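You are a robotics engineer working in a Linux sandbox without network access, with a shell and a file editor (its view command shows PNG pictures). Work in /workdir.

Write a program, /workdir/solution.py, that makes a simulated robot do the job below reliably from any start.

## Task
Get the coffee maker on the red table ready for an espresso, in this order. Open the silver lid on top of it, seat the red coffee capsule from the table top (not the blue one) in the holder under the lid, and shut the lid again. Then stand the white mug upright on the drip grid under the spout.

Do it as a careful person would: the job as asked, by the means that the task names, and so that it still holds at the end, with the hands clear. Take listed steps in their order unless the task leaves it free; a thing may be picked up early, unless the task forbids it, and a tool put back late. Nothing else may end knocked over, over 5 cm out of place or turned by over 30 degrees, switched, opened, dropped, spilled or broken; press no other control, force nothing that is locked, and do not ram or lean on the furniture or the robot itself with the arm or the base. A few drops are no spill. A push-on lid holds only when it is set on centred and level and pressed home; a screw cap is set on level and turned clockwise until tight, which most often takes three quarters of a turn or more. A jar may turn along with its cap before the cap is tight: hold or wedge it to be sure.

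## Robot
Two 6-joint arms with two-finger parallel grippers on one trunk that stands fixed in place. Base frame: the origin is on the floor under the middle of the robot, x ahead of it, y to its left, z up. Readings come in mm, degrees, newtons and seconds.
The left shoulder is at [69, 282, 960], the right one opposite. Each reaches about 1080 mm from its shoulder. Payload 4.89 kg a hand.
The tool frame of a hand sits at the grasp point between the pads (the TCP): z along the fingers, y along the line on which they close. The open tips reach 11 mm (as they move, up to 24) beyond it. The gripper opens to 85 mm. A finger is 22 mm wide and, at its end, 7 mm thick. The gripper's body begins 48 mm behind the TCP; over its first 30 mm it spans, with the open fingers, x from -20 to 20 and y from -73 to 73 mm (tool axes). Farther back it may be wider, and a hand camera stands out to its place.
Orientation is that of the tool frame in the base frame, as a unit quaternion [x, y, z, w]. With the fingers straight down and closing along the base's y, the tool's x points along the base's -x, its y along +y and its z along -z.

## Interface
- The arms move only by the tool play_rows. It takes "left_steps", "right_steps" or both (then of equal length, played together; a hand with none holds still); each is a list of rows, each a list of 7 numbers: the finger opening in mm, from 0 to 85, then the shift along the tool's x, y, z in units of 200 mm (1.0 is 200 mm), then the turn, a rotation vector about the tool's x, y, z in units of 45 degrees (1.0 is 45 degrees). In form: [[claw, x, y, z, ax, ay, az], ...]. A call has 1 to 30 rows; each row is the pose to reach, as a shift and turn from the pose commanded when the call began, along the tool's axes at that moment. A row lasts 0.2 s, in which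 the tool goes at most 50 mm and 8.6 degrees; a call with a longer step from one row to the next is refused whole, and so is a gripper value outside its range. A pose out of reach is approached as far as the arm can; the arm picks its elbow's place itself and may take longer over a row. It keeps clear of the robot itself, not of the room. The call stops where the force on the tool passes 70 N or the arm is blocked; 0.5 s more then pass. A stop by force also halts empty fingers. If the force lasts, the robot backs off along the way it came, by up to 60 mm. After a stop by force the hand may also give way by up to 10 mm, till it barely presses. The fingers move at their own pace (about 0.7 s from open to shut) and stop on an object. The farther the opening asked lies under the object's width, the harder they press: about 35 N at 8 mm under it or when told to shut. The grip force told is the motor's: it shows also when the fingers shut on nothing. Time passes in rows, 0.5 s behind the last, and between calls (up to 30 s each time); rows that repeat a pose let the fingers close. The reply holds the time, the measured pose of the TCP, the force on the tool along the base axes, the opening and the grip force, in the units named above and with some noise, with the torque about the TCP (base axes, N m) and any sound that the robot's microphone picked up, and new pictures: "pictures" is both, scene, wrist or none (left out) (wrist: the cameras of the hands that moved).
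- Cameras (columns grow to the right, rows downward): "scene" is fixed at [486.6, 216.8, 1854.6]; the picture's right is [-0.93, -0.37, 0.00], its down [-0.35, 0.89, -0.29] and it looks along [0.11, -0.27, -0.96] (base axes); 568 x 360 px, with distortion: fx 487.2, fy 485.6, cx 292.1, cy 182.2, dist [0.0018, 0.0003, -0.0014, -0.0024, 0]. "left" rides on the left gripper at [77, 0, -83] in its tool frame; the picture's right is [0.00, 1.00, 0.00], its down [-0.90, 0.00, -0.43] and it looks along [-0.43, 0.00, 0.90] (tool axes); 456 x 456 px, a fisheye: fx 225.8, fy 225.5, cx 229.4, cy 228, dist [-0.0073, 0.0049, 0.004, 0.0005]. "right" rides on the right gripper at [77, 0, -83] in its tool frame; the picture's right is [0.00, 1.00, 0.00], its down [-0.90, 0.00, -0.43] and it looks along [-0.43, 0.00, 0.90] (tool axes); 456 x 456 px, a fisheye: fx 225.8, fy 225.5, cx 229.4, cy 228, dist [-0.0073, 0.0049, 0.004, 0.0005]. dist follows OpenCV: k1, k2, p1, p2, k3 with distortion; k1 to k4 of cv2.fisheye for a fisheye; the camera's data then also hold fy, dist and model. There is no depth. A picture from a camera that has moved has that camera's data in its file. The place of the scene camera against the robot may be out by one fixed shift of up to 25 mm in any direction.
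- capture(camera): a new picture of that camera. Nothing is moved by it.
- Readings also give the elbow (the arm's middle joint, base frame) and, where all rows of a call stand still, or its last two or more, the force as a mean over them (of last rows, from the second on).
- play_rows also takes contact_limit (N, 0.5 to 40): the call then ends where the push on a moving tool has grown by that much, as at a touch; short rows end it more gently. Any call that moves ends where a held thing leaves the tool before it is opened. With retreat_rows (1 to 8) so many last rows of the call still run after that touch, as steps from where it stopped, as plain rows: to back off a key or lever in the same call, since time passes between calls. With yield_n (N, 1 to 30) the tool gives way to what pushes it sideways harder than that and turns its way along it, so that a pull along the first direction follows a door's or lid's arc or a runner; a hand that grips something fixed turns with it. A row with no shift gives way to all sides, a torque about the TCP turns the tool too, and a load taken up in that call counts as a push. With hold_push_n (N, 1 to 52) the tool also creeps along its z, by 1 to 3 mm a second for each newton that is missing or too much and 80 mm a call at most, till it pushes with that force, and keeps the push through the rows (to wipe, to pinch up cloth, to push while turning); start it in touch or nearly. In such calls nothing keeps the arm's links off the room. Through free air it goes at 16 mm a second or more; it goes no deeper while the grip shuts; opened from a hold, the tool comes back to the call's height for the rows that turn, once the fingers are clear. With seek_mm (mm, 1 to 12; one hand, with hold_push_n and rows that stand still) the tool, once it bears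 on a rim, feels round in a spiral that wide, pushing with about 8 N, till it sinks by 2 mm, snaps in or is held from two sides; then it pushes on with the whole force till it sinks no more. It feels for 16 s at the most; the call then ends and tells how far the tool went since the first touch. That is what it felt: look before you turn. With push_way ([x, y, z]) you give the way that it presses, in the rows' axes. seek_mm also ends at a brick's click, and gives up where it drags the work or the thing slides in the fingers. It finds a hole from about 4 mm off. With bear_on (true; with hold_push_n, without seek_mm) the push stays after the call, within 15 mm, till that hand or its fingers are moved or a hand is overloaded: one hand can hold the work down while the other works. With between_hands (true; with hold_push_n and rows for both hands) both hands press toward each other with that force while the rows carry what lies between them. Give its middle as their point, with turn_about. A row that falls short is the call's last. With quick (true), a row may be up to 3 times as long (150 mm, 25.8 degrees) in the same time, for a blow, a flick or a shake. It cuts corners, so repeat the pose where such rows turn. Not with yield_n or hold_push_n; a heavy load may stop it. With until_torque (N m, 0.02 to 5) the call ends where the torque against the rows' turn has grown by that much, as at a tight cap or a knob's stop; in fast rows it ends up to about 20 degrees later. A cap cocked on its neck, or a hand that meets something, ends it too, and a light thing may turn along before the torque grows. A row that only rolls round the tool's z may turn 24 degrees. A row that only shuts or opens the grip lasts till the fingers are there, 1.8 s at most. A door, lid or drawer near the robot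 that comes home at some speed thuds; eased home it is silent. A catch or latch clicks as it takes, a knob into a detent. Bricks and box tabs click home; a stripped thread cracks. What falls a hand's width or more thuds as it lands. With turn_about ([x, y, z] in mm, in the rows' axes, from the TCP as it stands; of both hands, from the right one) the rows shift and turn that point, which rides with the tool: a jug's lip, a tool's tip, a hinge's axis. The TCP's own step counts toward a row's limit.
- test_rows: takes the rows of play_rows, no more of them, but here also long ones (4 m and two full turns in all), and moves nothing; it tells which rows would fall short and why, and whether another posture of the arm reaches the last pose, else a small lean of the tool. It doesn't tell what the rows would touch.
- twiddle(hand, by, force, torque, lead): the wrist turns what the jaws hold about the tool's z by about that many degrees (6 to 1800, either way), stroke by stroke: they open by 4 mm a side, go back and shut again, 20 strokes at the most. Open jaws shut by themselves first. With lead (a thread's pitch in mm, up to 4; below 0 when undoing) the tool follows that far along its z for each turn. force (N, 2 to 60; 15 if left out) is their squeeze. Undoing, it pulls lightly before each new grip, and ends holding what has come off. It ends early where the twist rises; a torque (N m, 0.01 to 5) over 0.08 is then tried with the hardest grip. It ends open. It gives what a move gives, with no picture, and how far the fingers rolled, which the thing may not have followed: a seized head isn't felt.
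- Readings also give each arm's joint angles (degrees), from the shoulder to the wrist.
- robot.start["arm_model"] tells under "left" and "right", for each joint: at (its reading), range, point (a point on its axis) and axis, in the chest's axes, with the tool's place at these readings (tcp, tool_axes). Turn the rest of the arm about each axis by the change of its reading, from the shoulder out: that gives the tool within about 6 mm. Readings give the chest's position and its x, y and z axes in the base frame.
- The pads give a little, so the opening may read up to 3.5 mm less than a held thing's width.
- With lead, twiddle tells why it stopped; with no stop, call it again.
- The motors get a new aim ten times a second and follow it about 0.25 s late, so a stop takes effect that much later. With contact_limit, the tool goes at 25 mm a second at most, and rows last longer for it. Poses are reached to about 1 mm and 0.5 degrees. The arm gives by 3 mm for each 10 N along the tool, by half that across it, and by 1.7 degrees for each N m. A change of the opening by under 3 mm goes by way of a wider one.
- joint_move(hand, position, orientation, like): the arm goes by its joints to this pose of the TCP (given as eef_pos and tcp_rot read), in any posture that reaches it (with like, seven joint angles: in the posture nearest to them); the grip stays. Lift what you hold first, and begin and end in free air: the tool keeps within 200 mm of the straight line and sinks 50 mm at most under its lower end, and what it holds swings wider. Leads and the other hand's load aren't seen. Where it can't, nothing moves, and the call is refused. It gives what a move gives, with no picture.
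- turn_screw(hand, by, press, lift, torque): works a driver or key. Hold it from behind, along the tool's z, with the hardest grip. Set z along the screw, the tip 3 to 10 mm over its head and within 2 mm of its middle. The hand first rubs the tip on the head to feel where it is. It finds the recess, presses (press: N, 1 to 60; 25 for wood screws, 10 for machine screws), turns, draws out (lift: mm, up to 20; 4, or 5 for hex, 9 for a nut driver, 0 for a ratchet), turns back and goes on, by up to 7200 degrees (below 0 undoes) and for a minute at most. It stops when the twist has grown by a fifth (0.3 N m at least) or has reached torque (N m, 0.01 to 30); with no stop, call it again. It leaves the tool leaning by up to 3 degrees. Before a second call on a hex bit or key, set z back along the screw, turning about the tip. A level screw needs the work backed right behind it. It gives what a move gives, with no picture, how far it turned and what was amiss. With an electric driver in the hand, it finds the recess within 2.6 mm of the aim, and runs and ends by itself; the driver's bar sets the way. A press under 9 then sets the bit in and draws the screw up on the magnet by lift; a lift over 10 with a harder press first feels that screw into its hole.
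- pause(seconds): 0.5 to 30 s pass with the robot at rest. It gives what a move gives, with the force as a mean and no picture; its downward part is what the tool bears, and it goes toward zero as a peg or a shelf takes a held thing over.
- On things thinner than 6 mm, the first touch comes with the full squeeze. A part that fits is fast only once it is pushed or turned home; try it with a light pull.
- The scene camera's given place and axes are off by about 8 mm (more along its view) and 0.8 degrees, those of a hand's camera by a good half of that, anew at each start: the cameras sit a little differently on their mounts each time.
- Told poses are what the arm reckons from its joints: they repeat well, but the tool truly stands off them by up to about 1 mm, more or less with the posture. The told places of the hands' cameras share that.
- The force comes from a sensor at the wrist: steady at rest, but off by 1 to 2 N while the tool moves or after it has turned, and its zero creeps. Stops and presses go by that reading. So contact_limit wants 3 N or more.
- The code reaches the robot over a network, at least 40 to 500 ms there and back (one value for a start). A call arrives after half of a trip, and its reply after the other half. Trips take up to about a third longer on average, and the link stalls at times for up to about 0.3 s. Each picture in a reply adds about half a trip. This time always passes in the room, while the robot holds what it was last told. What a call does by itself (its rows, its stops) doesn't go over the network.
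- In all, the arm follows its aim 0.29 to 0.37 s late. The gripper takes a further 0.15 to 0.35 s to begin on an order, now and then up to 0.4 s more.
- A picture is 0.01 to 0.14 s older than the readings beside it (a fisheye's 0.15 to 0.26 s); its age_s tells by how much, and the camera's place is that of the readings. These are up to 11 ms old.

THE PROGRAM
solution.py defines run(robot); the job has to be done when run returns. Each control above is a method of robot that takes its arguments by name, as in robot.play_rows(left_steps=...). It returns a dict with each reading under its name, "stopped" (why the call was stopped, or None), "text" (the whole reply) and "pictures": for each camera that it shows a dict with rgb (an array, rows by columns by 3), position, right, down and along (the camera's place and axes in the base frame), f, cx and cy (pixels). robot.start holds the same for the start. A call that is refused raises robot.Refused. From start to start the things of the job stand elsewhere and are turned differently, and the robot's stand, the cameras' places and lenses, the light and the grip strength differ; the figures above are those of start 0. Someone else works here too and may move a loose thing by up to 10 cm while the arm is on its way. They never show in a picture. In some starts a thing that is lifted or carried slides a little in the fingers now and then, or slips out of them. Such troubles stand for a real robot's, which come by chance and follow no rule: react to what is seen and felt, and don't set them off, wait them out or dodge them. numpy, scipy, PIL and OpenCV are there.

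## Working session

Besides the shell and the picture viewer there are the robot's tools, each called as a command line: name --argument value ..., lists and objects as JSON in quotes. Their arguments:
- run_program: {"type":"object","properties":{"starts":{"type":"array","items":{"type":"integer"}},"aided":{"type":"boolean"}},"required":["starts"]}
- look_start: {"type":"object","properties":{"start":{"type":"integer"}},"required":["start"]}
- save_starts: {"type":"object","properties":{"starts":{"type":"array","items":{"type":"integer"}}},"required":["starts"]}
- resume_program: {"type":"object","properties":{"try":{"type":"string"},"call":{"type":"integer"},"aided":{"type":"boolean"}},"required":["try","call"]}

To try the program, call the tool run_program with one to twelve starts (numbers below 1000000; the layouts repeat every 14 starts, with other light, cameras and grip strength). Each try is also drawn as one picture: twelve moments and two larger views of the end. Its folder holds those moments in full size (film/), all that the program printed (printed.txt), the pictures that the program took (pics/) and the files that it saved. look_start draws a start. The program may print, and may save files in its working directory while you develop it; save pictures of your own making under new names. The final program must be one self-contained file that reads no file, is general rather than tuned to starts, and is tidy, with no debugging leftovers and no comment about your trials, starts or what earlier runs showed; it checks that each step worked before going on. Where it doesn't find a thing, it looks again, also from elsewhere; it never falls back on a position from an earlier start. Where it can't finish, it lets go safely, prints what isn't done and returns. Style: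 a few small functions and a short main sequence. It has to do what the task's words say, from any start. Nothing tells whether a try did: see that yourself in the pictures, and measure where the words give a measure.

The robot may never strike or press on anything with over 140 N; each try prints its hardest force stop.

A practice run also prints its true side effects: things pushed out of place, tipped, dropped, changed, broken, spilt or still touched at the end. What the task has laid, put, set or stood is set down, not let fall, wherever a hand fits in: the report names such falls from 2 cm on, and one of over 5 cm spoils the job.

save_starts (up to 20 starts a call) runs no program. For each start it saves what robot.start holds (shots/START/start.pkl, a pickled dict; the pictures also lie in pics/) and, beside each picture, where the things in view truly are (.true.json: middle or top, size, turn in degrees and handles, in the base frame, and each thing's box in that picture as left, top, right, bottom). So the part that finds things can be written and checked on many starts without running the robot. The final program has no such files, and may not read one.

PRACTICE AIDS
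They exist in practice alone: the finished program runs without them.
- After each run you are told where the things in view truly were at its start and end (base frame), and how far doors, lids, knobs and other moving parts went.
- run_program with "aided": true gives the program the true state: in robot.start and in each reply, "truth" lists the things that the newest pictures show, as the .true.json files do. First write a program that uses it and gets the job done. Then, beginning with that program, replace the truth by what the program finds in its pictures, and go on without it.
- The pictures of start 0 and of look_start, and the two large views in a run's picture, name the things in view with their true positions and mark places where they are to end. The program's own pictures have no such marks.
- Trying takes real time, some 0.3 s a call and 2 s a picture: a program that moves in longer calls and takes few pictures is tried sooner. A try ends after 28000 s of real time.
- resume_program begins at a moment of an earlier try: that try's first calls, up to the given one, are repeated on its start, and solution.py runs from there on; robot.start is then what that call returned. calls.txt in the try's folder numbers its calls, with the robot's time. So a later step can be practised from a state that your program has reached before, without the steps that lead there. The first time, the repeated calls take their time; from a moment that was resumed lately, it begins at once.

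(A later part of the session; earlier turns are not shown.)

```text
truly, at the start (base frame, mm): coffee maker lid middle [778.0, 135.0, 1003.0], turned to -0.0 degrees (shut 0.0, open 100.0); coffee capsule middle [751.0, 6.0, 734.0], turned -51.0 degrees; mug middle [830.0, -278.0, 770.0], turned 167.0 degrees; coffee maker cup stand top [758.0, 134.0, 732.0], turned -90.0 degrees
truly, at the end (base frame, mm): coffee maker lid middle [777.0, 135.0, 1004.0], turned to 0.9 degrees (shut 0.0, open 100.0); mug middle [766.0, 151.0, 780.0], turned 70.0 degrees
truly, parts that move: coffee maker lid turns from 0 (shut) to 100 (open) degrees: -0 at the start, -0 to 97.4 on the way, 0.9 at the end; lungo button slides from 0 (shut) to 2 (open) mm: -0 at the start, -0 to -0 on the way, -0 at the end; espresso button slides from 0 (shut) to 2 (open) mm: -0 at the start, -0 to -0 on the way, -0 at the end; yellow bottle lamp button slides from 0 (shut) to 2 (open) mm: -0 at the start, -0 to -0 on the way, -0 at the end; upper red drawer slides from 0 (shut) to 240 (open) mm: 0 at the start, 0 to 0 on the way, 0 at the end; lower red drawer slides from 0 (shut) to 240 (open) mm: 0 at the start, 0 to 0 on the way, 0 at the end; repeller button slides from 0 (shut) to 2 (open) mm: -0 at the start, -0 to -0 on the way, -0 at the end
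pose now lies on the row's line, as far along as the tool got"]
[ 0.8 -0.5  6.3] [-0.2  0.5  2.2]
1.0
{'name': 'coffee maker lid', 'centre': [777.0, 135.0, 1004.0], 'handles': [[739.0, 135.0, 1043.0]], 'moves': 'turns', 'axis': [0.0, 1.0, 0.0], 'pivot': [845.0, 135.0, 1024.0], 'now': 0.9, 'shut_open': [0.0, 100.0]}
mug [830.0, -278.0, 770.0] 167.0
   mug down []
grip 79.2 19.6 [0.1 0.1 0.3]
   inhand [12.8 12.1 36.1] [831.0, -278.0, 770.0] tilt 0 yaw 166.0 gap 79.2
   inhand [13.5 12.2 36.9] [831.0, -279.0, 779.0] tilt 0 yaw 166.0 gap 79.2
   inhand [13.7 12.3 36.5] [740.0, -231.0, 779.0] tilt 0 yaw 166.0 gap 79.2
   inhand [14.  12.6 36.7] [749.0, -219.0, 779.0] tilt 1 yaw 118.0 gap 79.2
   inhand [13.1 12.1 36.1] [764.0, -218.0, 780.0] tilt 0 yaw 70.0 gap 79.2
STOP stopped in row 5 (right hand): the force on the tool changed by as much as was asked; the commanded pose now lies on the row's line, as far along as the tool got
right at [ 758.1 -234.8  805.8] err [0.1 0.2 3.8] ang 0.2 gap 79.2 F [ 0.1  0.5 -1.9] q [4.1, 42.7, 0.0, 82.3, 125.0, 89.8, 70.7]
   set ["stopped in row 5 (right hand): the force on the tool changed by as much as was asked; the commanded pose now lies on the row's line, as far along as the tool got"]
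grip 85.2 0.0 [-0.4  0.4  0.3]
mug [764.0, -218.0, 769.0] 70.0
   mug in []
grip 78.9 19.5 [-0.2 -0.1  0.1]
   inhand [20.5 12.2 30.1] [765.0, -219.0, 769.0] tilt 0 yaw 70.0 gap 78.9
   inhand [20.1 12.3 29.7] [765.0, -219.0, 788.0] tilt 0 yaw 70.0 gap 78.9
   inhand [20.7 12.2 29.8] [730.0, 41.0, 785.0] tilt 1 yaw 70.0 gap 78.9
   inhand [20.2 12.  30.1] [741.0, 121.0, 787.0] tilt 0 yaw 70.0 gap 78.9
   inhand [20.3 12.6 30.4] [766.0, 151.0, 787.0] tilt 1 yaw 70.0 gap 78.9
STOP stopped in row 5 (right hand): the force on the tool changed by as much as was asked; the commanded pose now lies on the row's line, as far along as the tool got
right at [755.6 133.  811.8] err [0.3 0.3 4.8] ang 0.2 gap 78.9 F [ 0.1  0.4 -2. ] q [31.4, 64.0, 0.0, 78.2, 204.2, 95.8, 2.8]
   set ["stopped in row 5 (right hand): the force on the tool changed by as much as was asked; the commanded pose now lies on the row's line, as far along as the tool got"]
[0.3 0.3 0.8]
grip 85.2 0.1 [0.2 0.2 0.4]
{'name': 'mug', 'centre': [766.0, 151.0, 780.0], 'size': [116.0, 78.0, 95.0], 'yaw': 70.0, 'tilt': 0, 'foot_top_z': [732.0, 827.0], 'handles': [[785.0, 201.0, 787.0]]} {'name': 'coffee maker cup stand', 'top': [758.0, 134.0, 732.0], 'size': [90.0, 90.0], 'yaw': -90.0}

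start 11: the program ran to its end; ended at 181 s after 117 calls; force stops 0; side effects: none; picture: runs/009_start11/film.png
truly, at the start (base frame, mm): coffee maker lid middle [728.0, 135.0, 1003.0], turned to -0.0 degrees (shut 0.0, open 100.0); coffee capsule middle [746.0, -37.0, 734.0], turned 177.0 degrees; mug middle [772.0, -275.0, 770.0], turned -63.0 degrees; coffee maker cup stand top [708.0, 134.0, 732.0], turned -90.0 degrees
truly, at the end (base frame, mm): coffee maker lid middle [727.0, 135.0, 1004.0], turned to 0.9 degrees (shut 0.0, open 100.0); mug middle [715.0, 150.0, 780.0], turned 70.0 degrees
truly, parts that move: coffee maker lid turns from 0 (shut) to 100 (open) degrees: -0 at the start, -0 to 97.3 on the way, 0.9 at the end; lungo button slides from 0 (shut) to 2 (open) mm: -0 at the start, -0 to -0 on the way, -0 at the end; espresso button slides from 0 (shut) to 2 (open) mm: -0 at the start, -0 to -0 on the way, -0 at the end; yellow bottle lamp button slides from 0 (shut) to 2 (open) mm: -0 at the start, -0 to -0 on the way, -0 at the end; upper red drawer slides from 0 (shut) to 240 (open) mm: 0 at the start, 0 to 0 on the way, 0 at the end; lower red drawer slides from 0 (shut) to 240 (open) mm: 0 at the start, 0 to 0 on the way, 0 at the end; repeller button slides from 0 (shut) to 2 (open) mm: -0 at the start, -0 to -0 on the way, -0 at the end
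 row's line, as far along as the tool got"]
[1.3 0.1 6.1] [-0.6 -0.4  1.6]
0.9
{'name': 'coffee maker lid', 'centre': [727.0, 135.0, 1004.0], 'handles': [[689.0, 135.0, 1043.0]], 'moves': 'turns', 'axis': [0.0, 1.0, 0.0], 'pivot': [795.0, 135.0, 1024.0], 'now': 0.9, 'shut_open': [0.0, 100.0]}
mug [772.0, -275.0, 770.0] -63.0
   mug down []
grip 78.1 33.3 [-0.8 -0.5 -0.1]
   inhand [-17.9   0.4  35. ] [771.0, -275.0, 770.0] tilt 0 yaw -63.0 gap 78.1
   inhand [-18.   -0.2  35.8] [771.0, -274.0, 779.0] tilt 0 yaw -63.0 gap 78.1
   inhand [-17.9   0.2  35.1] [716.0, -252.0, 780.0] tilt 0 yaw -63.0 gap 78.1
   inhand [-18.4   1.4  35.7] [726.0, -233.0, 779.0] tilt 1 yaw 3.0 gap 78.1
   inhand [-19.7   1.7  35.3] [714.0, -216.0, 780.0] tilt 1 yaw 70.0 gap 78.1
STOP stopped in row 5 (right hand): the force on the tool changed by as much as was asked; the commanded pose now lies on the row's line, as far along as the tool got
right at [ 708.2 -235.   805.1] err [0.2 0.  4.1] ang 0.0 gap 78.1 F [-0.3  0.6 -2. ] q [4.5, 37.4, 0.0, 92.3, 129.9, 90.0, -63.5]
   set ["stopped in row 5 (right hand): the force on the tool changed by as much as was asked; the commanded pose now lies on the row's line, as far along as the tool got"]
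grip 85.1 0.0 [-0.1  0.   0.2]
mug [713.0, -216.0, 769.0] 70.0
   mug in []
grip 78.8 32.4 [-0.5 -0.1 -0.2]
   inhand [20.6 13.6 29.4] [713.0, -216.0, 769.0] tilt 0 yaw 70.0 gap 78.8
   inhand [20.3 12.7 29.7] [713.0, -217.0, 788.0] tilt 0 yaw 70.0 gap 78.8
   inhand [20.4 12.4 29.3] [680.0, 41.0, 786.0] tilt 0 yaw 70.0 gap 78.8
   inhand [20.8 13.  28.9] [689.0, 122.0, 787.0] tilt 0 yaw 70.0 gap 78.8
   inhand [20.9 13.1 30.2] [715.0, 151.0, 787.0] tilt 1 yaw 70.0 gap 78.8
STOP stopped in row 5 (right hand): the force on the tool changed by as much as was asked; the commanded pose now lies on the row's line, as far along as the tool got
right at [705.7 132.2 811.8] err [ 0.4 -0.5  4.8] ang 0.1 gap 78.8 F [ 0.1  0.3 -1.2] q [33.7, 61.2, 0.0, 86.1, 209.4, 97.7, 3.8]
   set ["stopped in row 5 (right hand): the force on the tool changed by as much as was asked; the commanded pose now lies on the row's line, as far along as the tool got"]
[ 0.4 -0.5  0.8]
grip 85.1 0.1 [0.4 0.  0.9]
{'name': 'mug', 'centre': [715.0, 150.0, 780.0], 'size': [116.0, 78.0, 95.0], 'yaw': 70.0, 'tilt': 0, 'foot_top_z': [732.0, 827.0], 'handles': [[733.0, 201.0, 787.0]]} {'name': 'coffee maker cup stand', 'top': [708.0, 134.0, 732.0], 'size': [90.0, 90.0], 'yaw': -90.0}

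start 13: the program ran to its end; ended at 184 s after 117 calls; force stops 0; side effects: none; picture: runs/009_start13/film.png
truly, at the start (base frame, mm): coffee maker lid middle [728.0, 135.0, 1003.0], turned to -0.0 degrees (shut 0.0, open 100.0); coffee capsule middle [697.0, 9.0, 734.0], turned 41.0 degrees; mug middle [783.0, -163.0, 769.0], turned 39.0 degrees; coffee maker cup stand top [708.0, 134.0, 732.0], turned -90.0 degrees
truly, at the end (base frame, mm): coffee maker lid middle [727.0, 135.0, 1004.0], turned to 0.9 degrees (shut 0.0, open 100.0); mug middle [714.0, 152.0, 780.0], turned 70.0 degrees
truly, parts that move: coffee maker lid turns from 0 (shut) to 100 (open) degrees: -0 at the start, -0 to 97.6 on the way, 0.9 at the end; lungo button slides from 0 (shut) to 2 (open) mm: -0 at the start, -0 to -0 on the way, -0 at the end; espresso button slides from 0 (shut) to 2 (open) mm: -0 at the start, -0 to -0 on the way, -0 at the end; yellow bottle lamp button slides from 0 (shut) to 2 (open) mm: -0 at the start, -0 to -0 on the way, -0 at the end; upper red drawer slides from 0 (shut) to 240 (open) mm: 0 at the start, 0 to 0 on the way, 0 at the end; lower red drawer slides from 0 (shut) to 240 (open) mm: 0 at the start, 0 to 0 on the way, 0 at the end
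the row's line, as far along as the tool got"]
[1.6 0.3 6.3] [ 0.9 -0.6  0.5]
1.0
{'name': 'coffee maker lid', 'centre': [727.0, 135.0, 1004.0], 'handles': [[689.0, 135.0, 1043.0]], 'moves': 'turns', 'axis': [0.0, 1.0, 0.0], 'pivot': [795.0, 135.0, 1024.0], 'now': 1.0, 'shut_open': [0.0, 100.0]}
mug [783.0, -163.0, 769.0] 39.0
   mug down []
grip 79.2 39.8 [-0.1  0.9  0.3]
   inhand [-14.7  11.9  35.6] [783.0, -164.0, 769.0] tilt 0 yaw 39.0 gap 79.2
   inhand [-14.   12.2  35.5] [783.0, -164.0, 780.0] tilt 1 yaw 38.0 gap 79.2
   inhand [-14.5  12.6  35.3] [724.0, -164.0, 779.0] tilt 0 yaw 39.0 gap 79.2
   inhand [-14.3  12.   36.1] [720.0, -160.0, 779.0] tilt 1 yaw 54.0 gap 79.2
   inhand [-14.6  12.2  35.4] [716.0, -158.0, 780.0] tilt 1 yaw 69.0 gap 79.2
STOP stopped in row 5 (right hand): the force on the tool changed by as much as was asked; the commanded pose now lies on the row's line, as far along as the tool got
right at [ 708.  -175.3  804.7] err [ 0.  -0.3  3.7] ang 0.0 gap 79.2 F [ 0.  -0.2 -1.2] q [9.5, 39.4, 0.0, 88.7, 128.3, 89.8, -16.3]
   set ["stopped in row 5 (right hand): the force on the tool changed by as much as was asked; the commanded pose now lies on the row's line, as far along as the tool got"]
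grip 85.2 0.1 [ 0.2 -0.4  0.6]
mug [716.0, -158.0, 769.0] 69.0
   mug in []
grip 78.8 39.2 [-0.7 -0.1 -0.7]
   inhand [20.9 13.2 29.4] [716.0, -158.0, 769.0] tilt 0 yaw 69.0 gap 78.8
   inhand [21.2 12.7 29.8] [716.0, -159.0, 787.0] tilt 0 yaw 70.0 gap 78.8
   inhand [21.2 12.8 29.2] [679.0, 41.0, 786.0] tilt 0 yaw 70.0 gap 78.8
   inhand [21.1 12.8 29.4] [689.0, 121.0, 787.0] tilt 0 yaw 70.0 gap 78.8
   inhand [21.3 12.6 29.6] [715.0, 151.0, 787.0] tilt 0 yaw 70.0 gap 78.8
STOP stopped in row 5 (right hand): the force on the tool changed by as much as was asked; the commanded pose now lies on the row's line, as far along as the tool got
right at [705.1 133.  812. ] err [-0.2  0.3  5. ] ang 0.2 gap 78.8 F [0.7 0.3 0.2] q [33.7, 61.1, 0.0, 86.0, 209.0, 97.7, 4.1]
   set ["stopped in row 5 (right hand): the force on the tool changed by as much as was asked; the commanded pose now lies on the row's line, as far along as the tool got"]
[-0.2  0.3  1. ]
grip 85.2 0.0 [0.2 0.  0.3]
{'name': 'mug', 'centre': [714.0, 152.0, 780.0], 'size': [116.0, 78.0, 95.0], 'yaw': 70.0, 'tilt': 0, 'foot_top_z': [732.0, 827.0], 'handles': [[732.0, 202.0, 787.0]]} {'name': 'coffee maker cup stand', 'top': [708.0, 134.0, 732.0], 'size': [90.0, 90.0], 'yaw': -90.0}
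```

```bash
cd /workdir; for s in 2 8; do echo == $s; sed -n '/^cap /,/hook/p' runs/009_start$s/printed.txt | sed -e 's/ q \[.*//' | cut -c1-200; done
```

```text
== 2
cap [735.0, -10.0, 734.0]
cap [735.0, -10.0, 734.0]
   cap down []
cap [769.0, -65.0, 734.0]
grip 35.2 0.0 [0.1 0.1 0.2]
   inhand [ -8.2 -60.1  35.1] [769.0, -65.0, 734.0] tilt 0 yaw 91.0 gap 35.2
   inhand [ 17.7 -60.3  65.7] [769.0, -65.0, 734.0] tilt 0 yaw 91.0 gap 35.2
   LOST []
cap [769.0, -65.0, 734.0]
cap [769.0, -65.0, 734.0]
   cap down []
cap [769.0, -65.0, 734.0]
grip 46.1 29.7 [0.8 0.2 0.2]
   inhand [ 9.8 -0.4 20.3] [770.0, -65.0, 734.0] tilt 0 yaw 91.0 gap 46.1
   inhand [ 9.7 -0.1 19.7] [769.0, -65.0, 774.0] tilt 0 yaw 91.0 gap 46.1
   inhand [10.2 -0.2 19.8] [740.0, -65.0, 864.0] tilt 1 yaw 91.0 gap 46.1
   inhand [ 9.8  0.  19.4] [699.0, 36.0, 1023.0] tilt 0 yaw 91.0 gap 46.1
   inhand [10.3 -0.6 19.9] [720.0, 184.0, 1016.0] tilt 1 yaw 91.0 gap 46.1
   inhand [ 9.9 -0.3 20.6] [770.0, 185.0, 993.0] tilt 1 yaw 91.0 gap 46.1
STOP stopped in row 7 (right hand): the force on the tool changed by as much as was asked; the commanded pose now lies on the row's line, as far along as the tool got
right at [764.3 184.4 996.1] err [-0.   0.2  6.3] ang 0.4 gap 46.1 F [1.1 0.1 1.1]
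   seat ["stopped in row 7 (right hand): the force on the tool changed by as much as was asked; the commanded pose now lies on the row's line, as far along as the tool got"]
   inhand [ 9.8 -0.2 19.3] [769.0, 185.0, 975.0] tilt 1 yaw 91.0 gap 46.1
grip 61.4 0.0 [0.7 0.2 0.2]
{'name': 'coffee capsule', 'centre': [769.0, 185.0, 971.0], 'size': [47.0, 47.0, 26.0], 'yaw': 89.0, 'tilt': 0, 'foot_top_z': [958.0, 985.0]} {'name': 'capsule holder', 'top': [769.0, 185.0, 958.0], '
   hook []
== 8
cap [793.0, -81.0, 734.0]
cap [793.0, -81.0, 734.0]
   cap down []
cap [865.0, -122.0, 735.0]
grip 35.2 0.0 [ 0.6  0.4 -0.5]
   inhand [-38.7 -52.5  60.1] [865.0, -122.0, 735.0] tilt 0 yaw 116.0 gap 35.2
   inhand [-13.9 -53.2  90.7] [865.0, -122.0, 735.0] tilt 0 yaw 116.0 gap 35.2
   LOST []
cap [865.0, -122.0, 735.0]
cap [865.0, -122.0, 735.0]
right at [ 859.1 -122.   798.7] err [-1.2  0.8 16.9] ang 3.0 gap 70.8 F [-4.8  2.9 29.2]
STOP stopped in row 1 (right hand): the force on the tool changed by as much as was asked; the commanded pose now lies on the row's line, as far along as the tool got
right at [ 859.8 -122.1  798.3] err [-0.5  0.7 41.5] ang 3.8 gap 69.2 F [-1.2 -0.6  3.6]
   cap down ["stopped in row 1 (right hand): the force on the tool changed by as much as was asked; the commanded pose now lies on the row's line, as far along as the tool got"]
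cap [865.0, -122.0, 734.0]
grip 34.8 0.2 [ 0.1 -0.3  0.2]
   inhand [35.7  2.4 50.5] [865.0, -122.0, 735.0] tilt 0 yaw 116.0 gap 34.8
   inhand [36.9  0.3 51. ] [865.0, -122.0, 735.0] tilt 0 yaw 116.0 gap 34.8
   LOST []
cap [865.0, -122.0, 735.0]
cap [865.0, -122.0, 735.0]
right at [ 859.3 -122.3  798.9] err [-1.   0.5 17.1] ang 3.0 gap 70.8 F [-5.9  2.2 28.8]
STOP stopped in row 1 (right hand): the force on the tool changed by as much as was asked; the commanded pose now lies on the row's line, as far along as the tool got
right at [ 860.1 -122.4  798.6] err [-0.2  0.4 41.8] ang 3.7 gap 69.2 F [-1.4 -0.7  3.3]
   cap down ["stopped in row 1 (right hand): the force on the tool changed by as much as was asked; the commanded pose now lies on the row's line, as far along as the tool got"]
cap [865.0, -122.0, 734.0]
grip 35.6 0.6 [-0.7  0.3  6.8]
   inhand [39.5  3.7 54.2] [865.0, -122.0, 734.0] tilt 0 yaw 116.0 gap 35.6
right at [ 860.  -121.6  803.8] err [-0.3  1.2  7. ] ang 0.7 gap 35.2 F [-2.7  3.3 18.8]
   inhand [40.9 -0.5 56.8] [865.0, -122.0, 734.0] tilt 0 yaw 116.0 gap 35.2
   LOST []
right at [ 860.4 -123.5  822.9] err [  0.4  -1.9 -10.9] ang 1.5 gap 85.2 F [ 0.2 -0.3 -1.2]
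   hook []
```

```bash
cd /workdir; ls; ls dev runs | head -80; cat dev/lib.py; cat dev/a1.py; cat dev/cam.py; cat dev/mont.py; nproc; free -g
```

```text
dev
pics
runs
shots
solution.py
start0
v
dev:
a1.py
cam.py
e1.py
e2.py
e3.py
e4.py
e5.py
lib.py
mont.py
t.py

runs:
002_start2
003_start0
004_start0
005_start9
006_start6
007_start6
008_start6
009_start0
009_start1
009_start10
009_start11
009_start13
009_start2
009_start3
009_start4
009_start5
009_start7
009_start8
009_start9
import numpy as np, cv2, pickle, time
from scipy.spatial.transform import Rotation as Rot
np.set_printoptions(precision=1, suppress=True, linewidth=160)

def unit(v):
    v=np.asarray(v,float); return v/np.linalg.norm(v)
def rot(axis,deg): return Rot.from_rotvec(unit(axis)*np.radians(deg)).as_matrix()
DOWN=np.diag([-1.,1.,-1.])
def tool(yaw=0,tilt=0,roll=0):
    "tilt: fingers lean forward (toward heading yaw); roll about the tool z"
    return rot([0,0,1],yaw)@rot([0,1,0],-tilt)@DOWN@rot([0,0,1],roll)
CAM=np.array([77.,0,-83])
class Arm:
    def __init__(s,robot,side):
        s.r=robot; s.side=side; s.take(robot.start); s.claw=85.
    def take(s,rep):
        s.rep=rep
        if s.side+'_eef_pos' in rep:
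            s.p=np.array(rep[s.side+'_eef_pos'],float); s.R=Rot.from_quat(rep[s.side+'_tcp_rot']).as_matrix()
            s.gap=rep[s.side+'_finger_gap']; s.f=np.array(rep[s.side+'_force'])
        return rep
    def rows(s,poses,claw):
        return [[float(claw),*(s.R.T@(p-s.p)/200).tolist(),*(np.degrees(Rot.from_matrix(s.R.T@R).as_rotvec())/45).tolist()] for p,R in poses]
    def path(s,poses,claw=None,**kw):
        if claw is not None: s.claw=claw
        for i in range(0,len(poses),30):
            rep=s.take(s.r.play_rows(**{s.side+'_steps':s.rows(poses[i:i+30],s.claw)},**kw))
            if rep['stopped']: print('STOP',rep['stopped']); break
        return rep
    def line(s,p,R=None,step=40,turn=7.5,p0=None,R0=None):
        p0=s.p if p0 is None else p0; R0=s.R if R0 is None else R0
        R=R0 if R is None else R; p=np.asarray(p,float)
        rv=Rot.from_matrix(R0.T@R).as_rotvec()
        n=int(max(1,np.ceil(np.linalg.norm(p-p0)/step),np.ceil(np.degrees(np.linalg.norm(rv))/turn)))
        return [(p0+(p-p0)*k/n,R0@Rot.from_rotvec(rv*k/n).as_matrix()) for k in range(1,n+1)]
    def go(s,p,R=None,claw=None,step=40,turn=7.5,hold=1,**kw):
        L=s.line(p,R,step,turn); L+= [L[-1]]*hold
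        rep=s.path(L,claw,**kw)
        if np.linalg.norm(s.p-np.asarray(p))>3: print(s.side,'at',s.p,'err',s.p-np.asarray(p),'ang %.1f'%np.degrees(Rot.from_matrix(s.R.T@L[-1][1]).magnitude()),'gap',s.gap,'F',s.f,'q',rep.get(s.side+'_joint angles'))
        return rep
    def grip(s,claw):
        rep=s.path([(s.p,s.R)],claw); print('grip',s.gap,rep[s.side+'_grip_force'],s.f); return rep
    def look(s):
        rep=s.r.capture(camera=s.side); pic=dict(rep['pictures'][s.side]); pic['tcp']=s.p.copy(); pic['R']=s.R.copy(); pic['gap']=s.gap; pic['side']=s.side
        return pic
def truth(rep): return {t['name']:t for t in rep['truth']}
LOG=[]
def reach(gap): return 24-13*(gap/85)**2.2
def run(robot):
    try: job(robot)
    finally: pickle.dump(LOG,open('log.pkl','wb'))
def job(robot):
    T={}
    def upd(rep):
        for t in rep.get('truth',[])[::-1]: T[t['name']]=t
    upd(robot.start)
    L=Arm(robot,'left'); R=Arm(robot,'right')
    def look(A,tag):
        rep=robot.capture(camera=A.side); upd(rep); A.take(rep); pic=dict(rep['pictures'][A.side])
        pic.update(tcp=A.p.copy(),R=A.R.copy(),gap=A.gap,side=A.side,tag=tag,truth=rep.get('truth')); LOG.append(pic); return pic
    def at(*v): return np.array(T['coffee maker lid']['pivot'])+v
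    def say(tag,rep):
        print('  ',tag,[l for l in rep['text'].split('\n') if not l.startswith(('left','right','chest','time','truth'))])
    Z=np.array([0,0,1.])
    for off,h,t,r in [((-200,-190,120),20,20,0),((-170,-110,100),35,35,0),((-150,-90,100),35,35,70),((-150,-90,100),35,35,-70)]:
        R.go(at(*off),tool(h,t,r),hold=2); look(R,'calR')
    R.go(at(-250,-330,100),tool(0,10),hold=2); look(R,'table')
    for off,h,t,r in [((-110,0,130),0,10,0),((-110,0,100),0,20,-70),((-110,0,100),0,20,90)]:
        L.go(at(*off),tool(h,t,r),hold=2); look(L,'calL')
    # lid
    def bar(phi,back=15):
        Rt=tool(0,15-phi*.3,90); return at(*rot([0,1,0],phi)@[-106,0,17])-Rt[:,2]*back,Rt
    L.go(*bar(0,45),claw=26)
    say('down',L.go(*bar(0),step=10,contact_limit=6)); L.grip(0)
    d=L.p-bar(0)[0]
    say('lift',L.path([(bar(f)[0]+d,bar(f)[1]) for f in [2,4,7,10,13,16,19,22,24,25,25]])); print(L.f,L.gap)
    L.grip(26); L.go(L.p-L.R[:,2]*50); look(L,'ajar'); print(T['coffee maker lid'])
    def under(phi,d=3):
        Rt=tool(0,70,0); tip=at(*rot([0,1,0],phi)@[-130,0,-48-d])
        return tip-Rt[:,2]*24,Rt
    L.go(at(-230,0,110),tool(0,45,0),claw=0)
    p,Rt=under(25,22); L.go(p+[-60,0,0],Rt); look(L,'ajar2'); L.go(p,Rt,contact_limit=6)
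    say('push',L.path([under(f) for f in list(range(25,90,4))+[91,93,95,96.5,98,98]]))
    L.go(at(-170,0,140),tool(0,30,0),claw=85); L.go(at(-130,0,70),tool(0,15,0),hold=2); look(L,'open'); print(T['coffee maker lid'])
    L.go(at(-330,150,170),tool(0,15,0))
    # capsule
    tau=40; pinch=np.array([11-14*np.sin(np.radians(tau)),0,20.5-14*np.cos(np.radians(tau))])
    for k in range(3):
        c=np.array(T['coffee capsule']['centre'])+[0,0,13]
        R.go(c+[-10,-20,130],tool(15,15),claw=85,hold=2); look(R,'capTop'); print('cap',T['coffee capsule']['centre'])
        c=np.array(T['coffee capsule']['centre'])+[0,0,13]
        Rt=tool(10,tau); p=c-Rt@pinch
        R.go(p+[-15,0,70],Rt,claw=68,hold=2); look(R,'capPre'); print('cap',T['coffee capsule']['centre'])
        if np.linalg.norm(np.array(T['coffee capsule']['centre'])+[0,0,13]-c)>3: print('MOVED'); continue
        R.go(p+[0,0,25],Rt); say('cap down',R.go(p,Rt,contact_limit=6)); look(R,'capAt'); print('cap',T['coffee capsule']['centre'])
        R.grip(35); look(R,'capGrip')
        def inhand(name='coffee capsule'):
            t=T[name]; print('   inhand',R.R.T@(np.array(t['centre'])-R.p),t['centre'],'tilt',t['tilt'],'yaw',t['yaw'],'gap',R.gap)
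        inhand()
        ok=True
        hold=at(-76,0,-40)-Rt@pinch
        for w in [p+[0,0,40],np.array([min(p[0],at(-110,0,0)[0]),min(p[1],at(0,-170,0)[1]),p[2]+130]),at(-150,-150,20),hold+[-50,0,45],hold+[0,0,22]]:
            rep=R.go(w,Rt,step=25); look(R,'capHeld'); inhand()
            if rep['stopped'] or R.gap<40: say('LOST',rep); ok=False; break
        if not ok: R.go(R.p+[0,0,30],claw=85); continue
        say('seat',R.go(hold+[0,0,-3],Rt,step=5,contact_limit=4)); look(R,'capIn'); inhand()
        R.grip(62); R.go(R.p+[-10,0,30]); R.go(at(-140,-30,50),tool(20,25),claw=85,hold=2); look(R,'seated'); print(T['coffee capsule'],T.get('capsule holder'))
        break
    R.go(at(-250,-330,100),tool(0,10))
    L.go(at(-130,0,70),tool(0,15,0),hold=2); look(L,'seatedL')
    # shut
    def over(phi,d=0):
        t=np.interp(phi,[0,50,100],[5,15,32]); Rt=tool(0,t,0)
        tip=at(*rot([0,1,0],phi)@[-128,0,d]); return tip-Rt@[11*min(1,max(0,(phi+t)/40)),0,24],Rt
    p,Rt=over(100,18); L.go(at(-150,0,220),Rt,claw=0); L.go(p+[-15,0,50],Rt); say('hook',L.go(p,Rt,contact_limit=6))
    for a,b in [(100,70),(70,40),(40,10)]:
        say('pull',L.path([over(f,2) for f in np.arange(a,b-1,-3)])); look(L,'closing'); print(L.f,T['coffee maker lid']['now'])
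    say('press',L.path([over(f,0) for f in [7,5,3,1,0,-1,-2,-3]],contact_limit=10)); print(L.p-over(0)[0],L.f); look(L,'pressed'); print(T['coffee maker lid']['now'])
    L.go(at(-110,0,130),tool(0,10,0),claw=85,hold=2); look(L,'shut'); print(T['coffee maker lid'])
    L.go(at(-330,150,170),tool(0,15,0))
    # mug
    def mug():
        t=T['mug']; a=np.radians(t['yaw']); return np.array(t['centre'])+[-19*np.cos(a),-19*np.sin(a),t['foot_top_z'][1]-t['centre'][2]],t['yaw']
    wrap=lambda a:(a+180)%360-180
    for k in range(5):
        m,hd=mug(); R.go(m+[20,0,90],tool(10,10),claw=85,hold=2); look(R,'mugTop'); m,hd=mug(); print('mug',T['mug']['centre'],T['mug']['yaw'])
        if abs(wrap(hd-70))>10 or m[0]>at(-70,0,0)[0]:
            turn=wrap(70-hd)
            opts=[(max(abs(h),abs(h+turn)),h) for h in range(-130,131,5) if min(abs(wrap(hd-h)),abs(wrap(hd-h-180)))<=45]
            h=min(opts)[1]; Rt=tool(h,0)
            R.go(m+[0,0,40],Rt,hold=2); look(R,'mugPre')
            if np.linalg.norm(mug()[0]-m)>3: print('MOVED'); continue
            say('mug down',R.go(m+[0,0,-12],Rt,contact_limit=6)); R.grip(0); look(R,'mugGrip'); inhand('mug')
            goal=at(-87,np.clip(m[1]-at(0,0,0)[1],-370,-200),0); goal[2]=m[2]
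            ok=True
            for w,Rw in [(m+[0,0,-2],Rt),(goal+[0,0,-2],Rt),(goal+[0,0,-2],tool(h+turn/2,0)),(goal+[0,0,-2],tool(h+turn,0))]:
                rep=R.go(w,Rw,step=15,turn=6); look(R,'mugHeld'); inhand('mug')
                if rep['stopped'] or R.gap<70: say('LOST',rep); ok=False; break
            if ok: say('set',R.go(goal+[0,0,-16],step=4,contact_limit=5))
            R.grip(85); R.go(R.p+[0,0,50]); R.go(R.p+[0,0,30],tool((h+turn)/2,0)); continue
        h=hd-45; Rt=tool(h,62); u=rot(Z,h)@[1,0,0]; p=m-u*3-Z*16
        R.go(p-u*90+Z*70,Rt); R.go(p-u*70,Rt,hold=2); look(R,'mugSide')
        if np.linalg.norm(mug()[0]-m)>3: print('MOVED'); R.go(p-u*90+Z*100,Rt); continue
        say('mug in',R.go(p,Rt,contact_limit=6)); R.grip(0); look(R,'mugGrip2'); inhand('mug')
        R2=tool(25,62); g=at(-87,-1,-197)-rot(Z,25)@[3,0,0]-Z*16; ok=True
        for w in [p+Z*19,g+[-35,-110,8],g+[-25,-30,8],g+Z*8]:
            rep=R.go(w,R2,step=15); look(R,'mugHeld2'); inhand('mug')
            if rep['stopped'] or R.gap<70: say('LOST',rep); ok=False; break
        if ok: say('set',R.go(g-Z*4,step=4,contact_limit=5)); print(R.p-g)
        R.grip(85); u=rot(Z,25)@[1,0,0]; R.go(R.p-u*80,step=20); look(R,'mugOut'); R.go(R.p-u*40+Z*60,tool(25,35),hold=2); look(R,'mugEnd'); print(T['mug'],T['coffee maker cup stand'])
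        if ok: break
    R.go(at(-330,-200,50),tool(10,20)); look(R,'end')
import numpy as np, cv2, pickle, json
np.set_printoptions(precision=2, suppress=True, linewidth=160)
def axes(p): return np.array([p['right'],p['down'],p['along']],float)
def project(p,X):
    X=np.asarray(X,float); c=(X-np.asarray(p['position']))@axes(p).T
    d=p['dist']
    if p['model']=='fisheye':
        r=np.hypot(c[...,0],c[...,1]); th=np.arctan2(r,c[...,2]); t2=th*th
        s=th*(1+t2*(d[0]+t2*(d[1]+t2*(d[2]+t2*d[3]))))/np.maximum(r,1e-9)
        u,v=c[...,0]*s,c[...,1]*s
    else:
        x,y=c[...,0]/c[...,2],c[...,1]/c[...,2]; r2=x*x+y*y; k=1+r2*(d[0]+r2*(d[1]+r2*d[4]))
        u=x*k+2*d[2]*x*y+d[3]*(r2+2*x*x); v=y*k+d[2]*(r2+2*y*y)+2*d[3]*x*y
    return np.stack([p['f']*u+p['cx'],p['fy']*v+p['cy']],-1)
def ortho(p,o,a,b,ra,rb,s=4):
    "picture of the plane o+a*u+b*v; u along columns"
    u=np.arange(ra[0],ra[1],1/s); v=np.arange(rb[0],rb[1],1/s)
    X=np.asarray(o,float)+u[None,:,None]*np.asarray(a,float)+v[:,None,None]*np.asarray(b,float)
    uv=project(p,X).astype(np.float32)
    return cv2.remap(np.ascontiguousarray(p['rgb'][...,::-1]),uv[...,0],uv[...,1],cv2.INTER_CUBIC)
def grid(im,ra,rb,s,step=10):
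    im=im.copy(); o=im.copy()
    for u in range(int(np.ceil(ra[0]/step)*step),int(ra[1]),step):
        x=int((u-ra[0])*s); cv2.line(o,(x,0),(x,im.shape[0]),(255,255,255),1)
    for v in range(int(np.ceil(rb[0]/step)*step),int(rb[1]),step):
        y=int((v-rb[0])*s); cv2.line(o,(0,y),(im.shape[1],y),(255,255,255),1)
    im=cv2.addWeighted(im,.8,o,.2,0)
    for u in range(int(np.ceil(ra[0]/step/2)*step*2),int(ra[1]),step*2): cv2.putText(im,str(u),(int((u-ra[0])*s)-10,12),0,.4,(0,255,255),1)
    for v in range(int(np.ceil(rb[0]/step/2)*step*2),int(rb[1]),step*2): cv2.putText(im,str(v),(0,int((v-rb[0])*s)+4),0,.4,(0,255,255),1)
    return im
import sys, cv2, numpy as np, glob
def mont(files,out,cols=3,s=1.0):
    ims=[cv2.imread(f) if isinstance(f,str) else f for f in files]
    ims=[cv2.resize(i,None,fx=s,fy=s,interpolation=cv2.INTER_CUBIC) for i in ims]
    H=max(i.shape[0] for i in ims); W=max(i.shape[1] for i in ims)
    rows=(len(ims)+cols-1)//cols; M=np.zeros((rows*H,cols*W,3),np.uint8)
    for k,i in enumerate(ims):
        if isinstance(files[k],str): cv2.putText(i,files[k].split('/')[-1][:-4],(3,15),0,0.5,(0,255,255),1)
        M[k//cols*H:k//cols*H+i.shape[0],k%cols*W:k%cols*W+i.shape[1]]=i
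    cv2.imwrite(out,M)
if __name__=='__main__':
    mont(sys.argv[4:],sys.argv[1],int(sys.argv[2]),float(sys.argv[3]))
2
               total        used        free      shared  buff/cache   available
Mem:               3           0           3           0           0           3
Swap:              0           0           0
```

```bash
cd /workdir; ls shots/0 shots/0/pics; cat shots/0/pics/*scene.true.json | head -120; python3 - <<'E'
import pickle
s=pickle.load(open('shots/0/start.pkl','rb'))
print(s.keys())
print({k:v for k,v in s['pictures']['scene'].items() if k!='rgb'})
print(s['arm_model'])
print(s['text'][:3000])
E
python3 dev/mont.py v/all_scene.png 4 0.85 $(for i in $(seq 0 19); do ls shots/$i/pics/*scene.png; done)
```

```text
shots/0:
pics
start.pkl

shots/0/pics:
000_left.json
000_left.png
000_left.true.json
000_right.json
000_right.png
000_right.true.json
000_scene.json
000_scene.png
000_scene.true.json
{"time_s": 0.0, "things": [{"name": "coffee maker lid", "centre": [728.0, 135.0, 1003.0], "handles": [[689.0, 135.0, 1041.0]], "moves": "turns", "axis": [0.0, 1.0, 0.0], "pivot": [795.0, 135.0, 1024.0], "now": -0.0, "shut_open": [0.0, 100.0], "box": [128, 171, 230, 267]}, {"name": "coffee capsule", "centre": [717.0, -11.0, 734.0], "size": [47.0, 47.0, 26.0], "yaw": -49.0, "tilt": 0, "foot_top_z": [721.0, 747.0], "box": [225, 178, 245, 198]}, {"name": "mug", "centre": [803.0, -152.0, 769.0], "size": [116.0, 78.0, 95.0], "yaw": -140.0, "tilt": 0, "foot_top_z": [721.0, 817.0], "handles": [[762.0, -187.0, 777.0]], "box": [196, 98, 247, 144]}, {"name": "coffee maker cup stand", "top": [708.0, 134.0, 732.0], "size": [90.0, 90.0], "yaw": -90.0}]}dict_keys(['stopped', 'text', 'time', 'left_eef_pos', 'left_tcp_rot', 'left_force', 'left_moment', 'left_finger_gap',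 'left_grip_force', 'left_joint angles', 'left_elbow', 'right_eef_pos', 'right_tcp_rot', 'right_force', 'right_moment', 'right_finger_gap', 'right_grip_force', 'right_joint angles', 'right_elbow', 'chest position', 'chest axes', 'pictures', 'arm_model'])
{'position': array([ 486.6,  216.8, 1854.6]), 'right': array([-0.93  , -0.3675,  0.    ]), 'down': array([-0.3519,  0.8906, -0.2882]), 'along': array([ 0.1059, -0.268 , -0.9576]), 'f': 487.2, 'cx': 292.1, 'cy': 182.2, 'fy': 485.6, 'dist': array([ 0.0018,  0.0003, -0.0014, -0.0024,  0.    ]), 'model': 'radial', 'age_s': 0.106}
{'left': {'at': [-3.87, -10.09, 0.0, 81.2, 71.15, 90.04, -3.86], 'range': [[-170.0, 170.0], [-95.0, 112.0], [0.0, 0.0], [2.0, 164.0], [-66.0, 273.0], [-170.0, 170.0], [-175.0, 175.0]], 'point': [[60.0, 420.0, 0.0], [69.3, 282.3, 0.0], [69.3, 282.3, 0.0], [-13.8, 408.0, 418.4], [356.2, 433.0, 545.4], [364.8, 306.3, 545.4], [464.6, 313.1, 445.4]], 'axis': [[0.0, 0.0, -1.0], [-0.0675, 0.9977, 0.0], [0.0, 0.0, 0.0], [-0.0675, 0.9977, 0.0], [0.0675, -0.9977, 0.0], [0.9977, 0.0675, 0.0008], [-0.0007, -0.0008, 1.0]], 'slides': [False, False, False, False, False, False, False], 'tcp': [464.7, 313.2, 303.4], 'tool_axes': [[-1.0, -0.0002, -0.0007], [-0.0002, 1.0, 0.0008], [0.0007, 0.0008, -1.0]]}, 'right': {'at': [27.44, -7.66, 0.0, 82.92, 75.24, 90.02, 27.4], 'range': [[-170.0, 170.0], [-95.0, 112.0], [0.0, 0.0], [2.0, 164.0], [-66.0, 273.0], [-170.0, 170.0], [-175.0, 175.0]], 'point': [[60.0, -420.0, 0.0], [-3.6, -297.5, 0.0], [-3.6, -297.5, 0.0], [6.5, -439.9, 421.2], [342.9, -265.2, 521.0], [284.4, -152.5, 521.0], [373.1, -106.5, 421.0]], 'axis': [[0.0, 0.0, 1.0], [-0.4608, 0.8875, 0.0], [0.0, 0.0, 0.0], [-0.4608, 0.8875, 0.0], [0.4608, -0.8875, 0.0], [-0.8875, -0.4608, 0.0002], [-0.0001, -0.0004, -1.0]],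 'slides': [False, False, False, False, False, False, False], 'tcp': [373.1, -106.5, 278.9], 'tool_axes': [[-1.0, -0.0007, 0.0001], [-0.0007, 1.0, -0.0004], [-0.0001, -0.0004, -1.0]]}}
time: 0.0
left_eef_pos: [464.7, 313.0, 1263.5]
left_tcp_rot: [0.0, 1.0, 0.0, 0.0]
left_force: [0.0, 0.0, 0.0]
left_moment: [0.0, 0.0, 0.0]
left_finger_gap: 85.3
left_grip_force: 0.1
left_joint angles: [-3.9, -10.1, 0.0, 81.2, 71.1, 90.0, -3.9]
left_elbow: [-13.9, 407.9, 1378.0]
right_eef_pos: [373.1, -106.6, 1238.9]
right_tcp_rot: [0.0, 1.0, 0.0, 0.0]
right_force: [0.0, 0.0, 0.0]
right_moment: [0.0, 0.0, 0.0]
right_finger_gap: 85.3
right_grip_force: 0.1
right_joint angles: [27.4, -7.7, 0.0, 82.9, 75.2, 90.0, 27.4]
right_elbow: [6.0, -440.1, 1381.1]
chest position: [0.0, -0.0, 960.0]
chest axes: [[1.0, -0.0002, 0.0], [0.0002, 1.0, 0.0], [0.0, 0.0, 1.0]]
```

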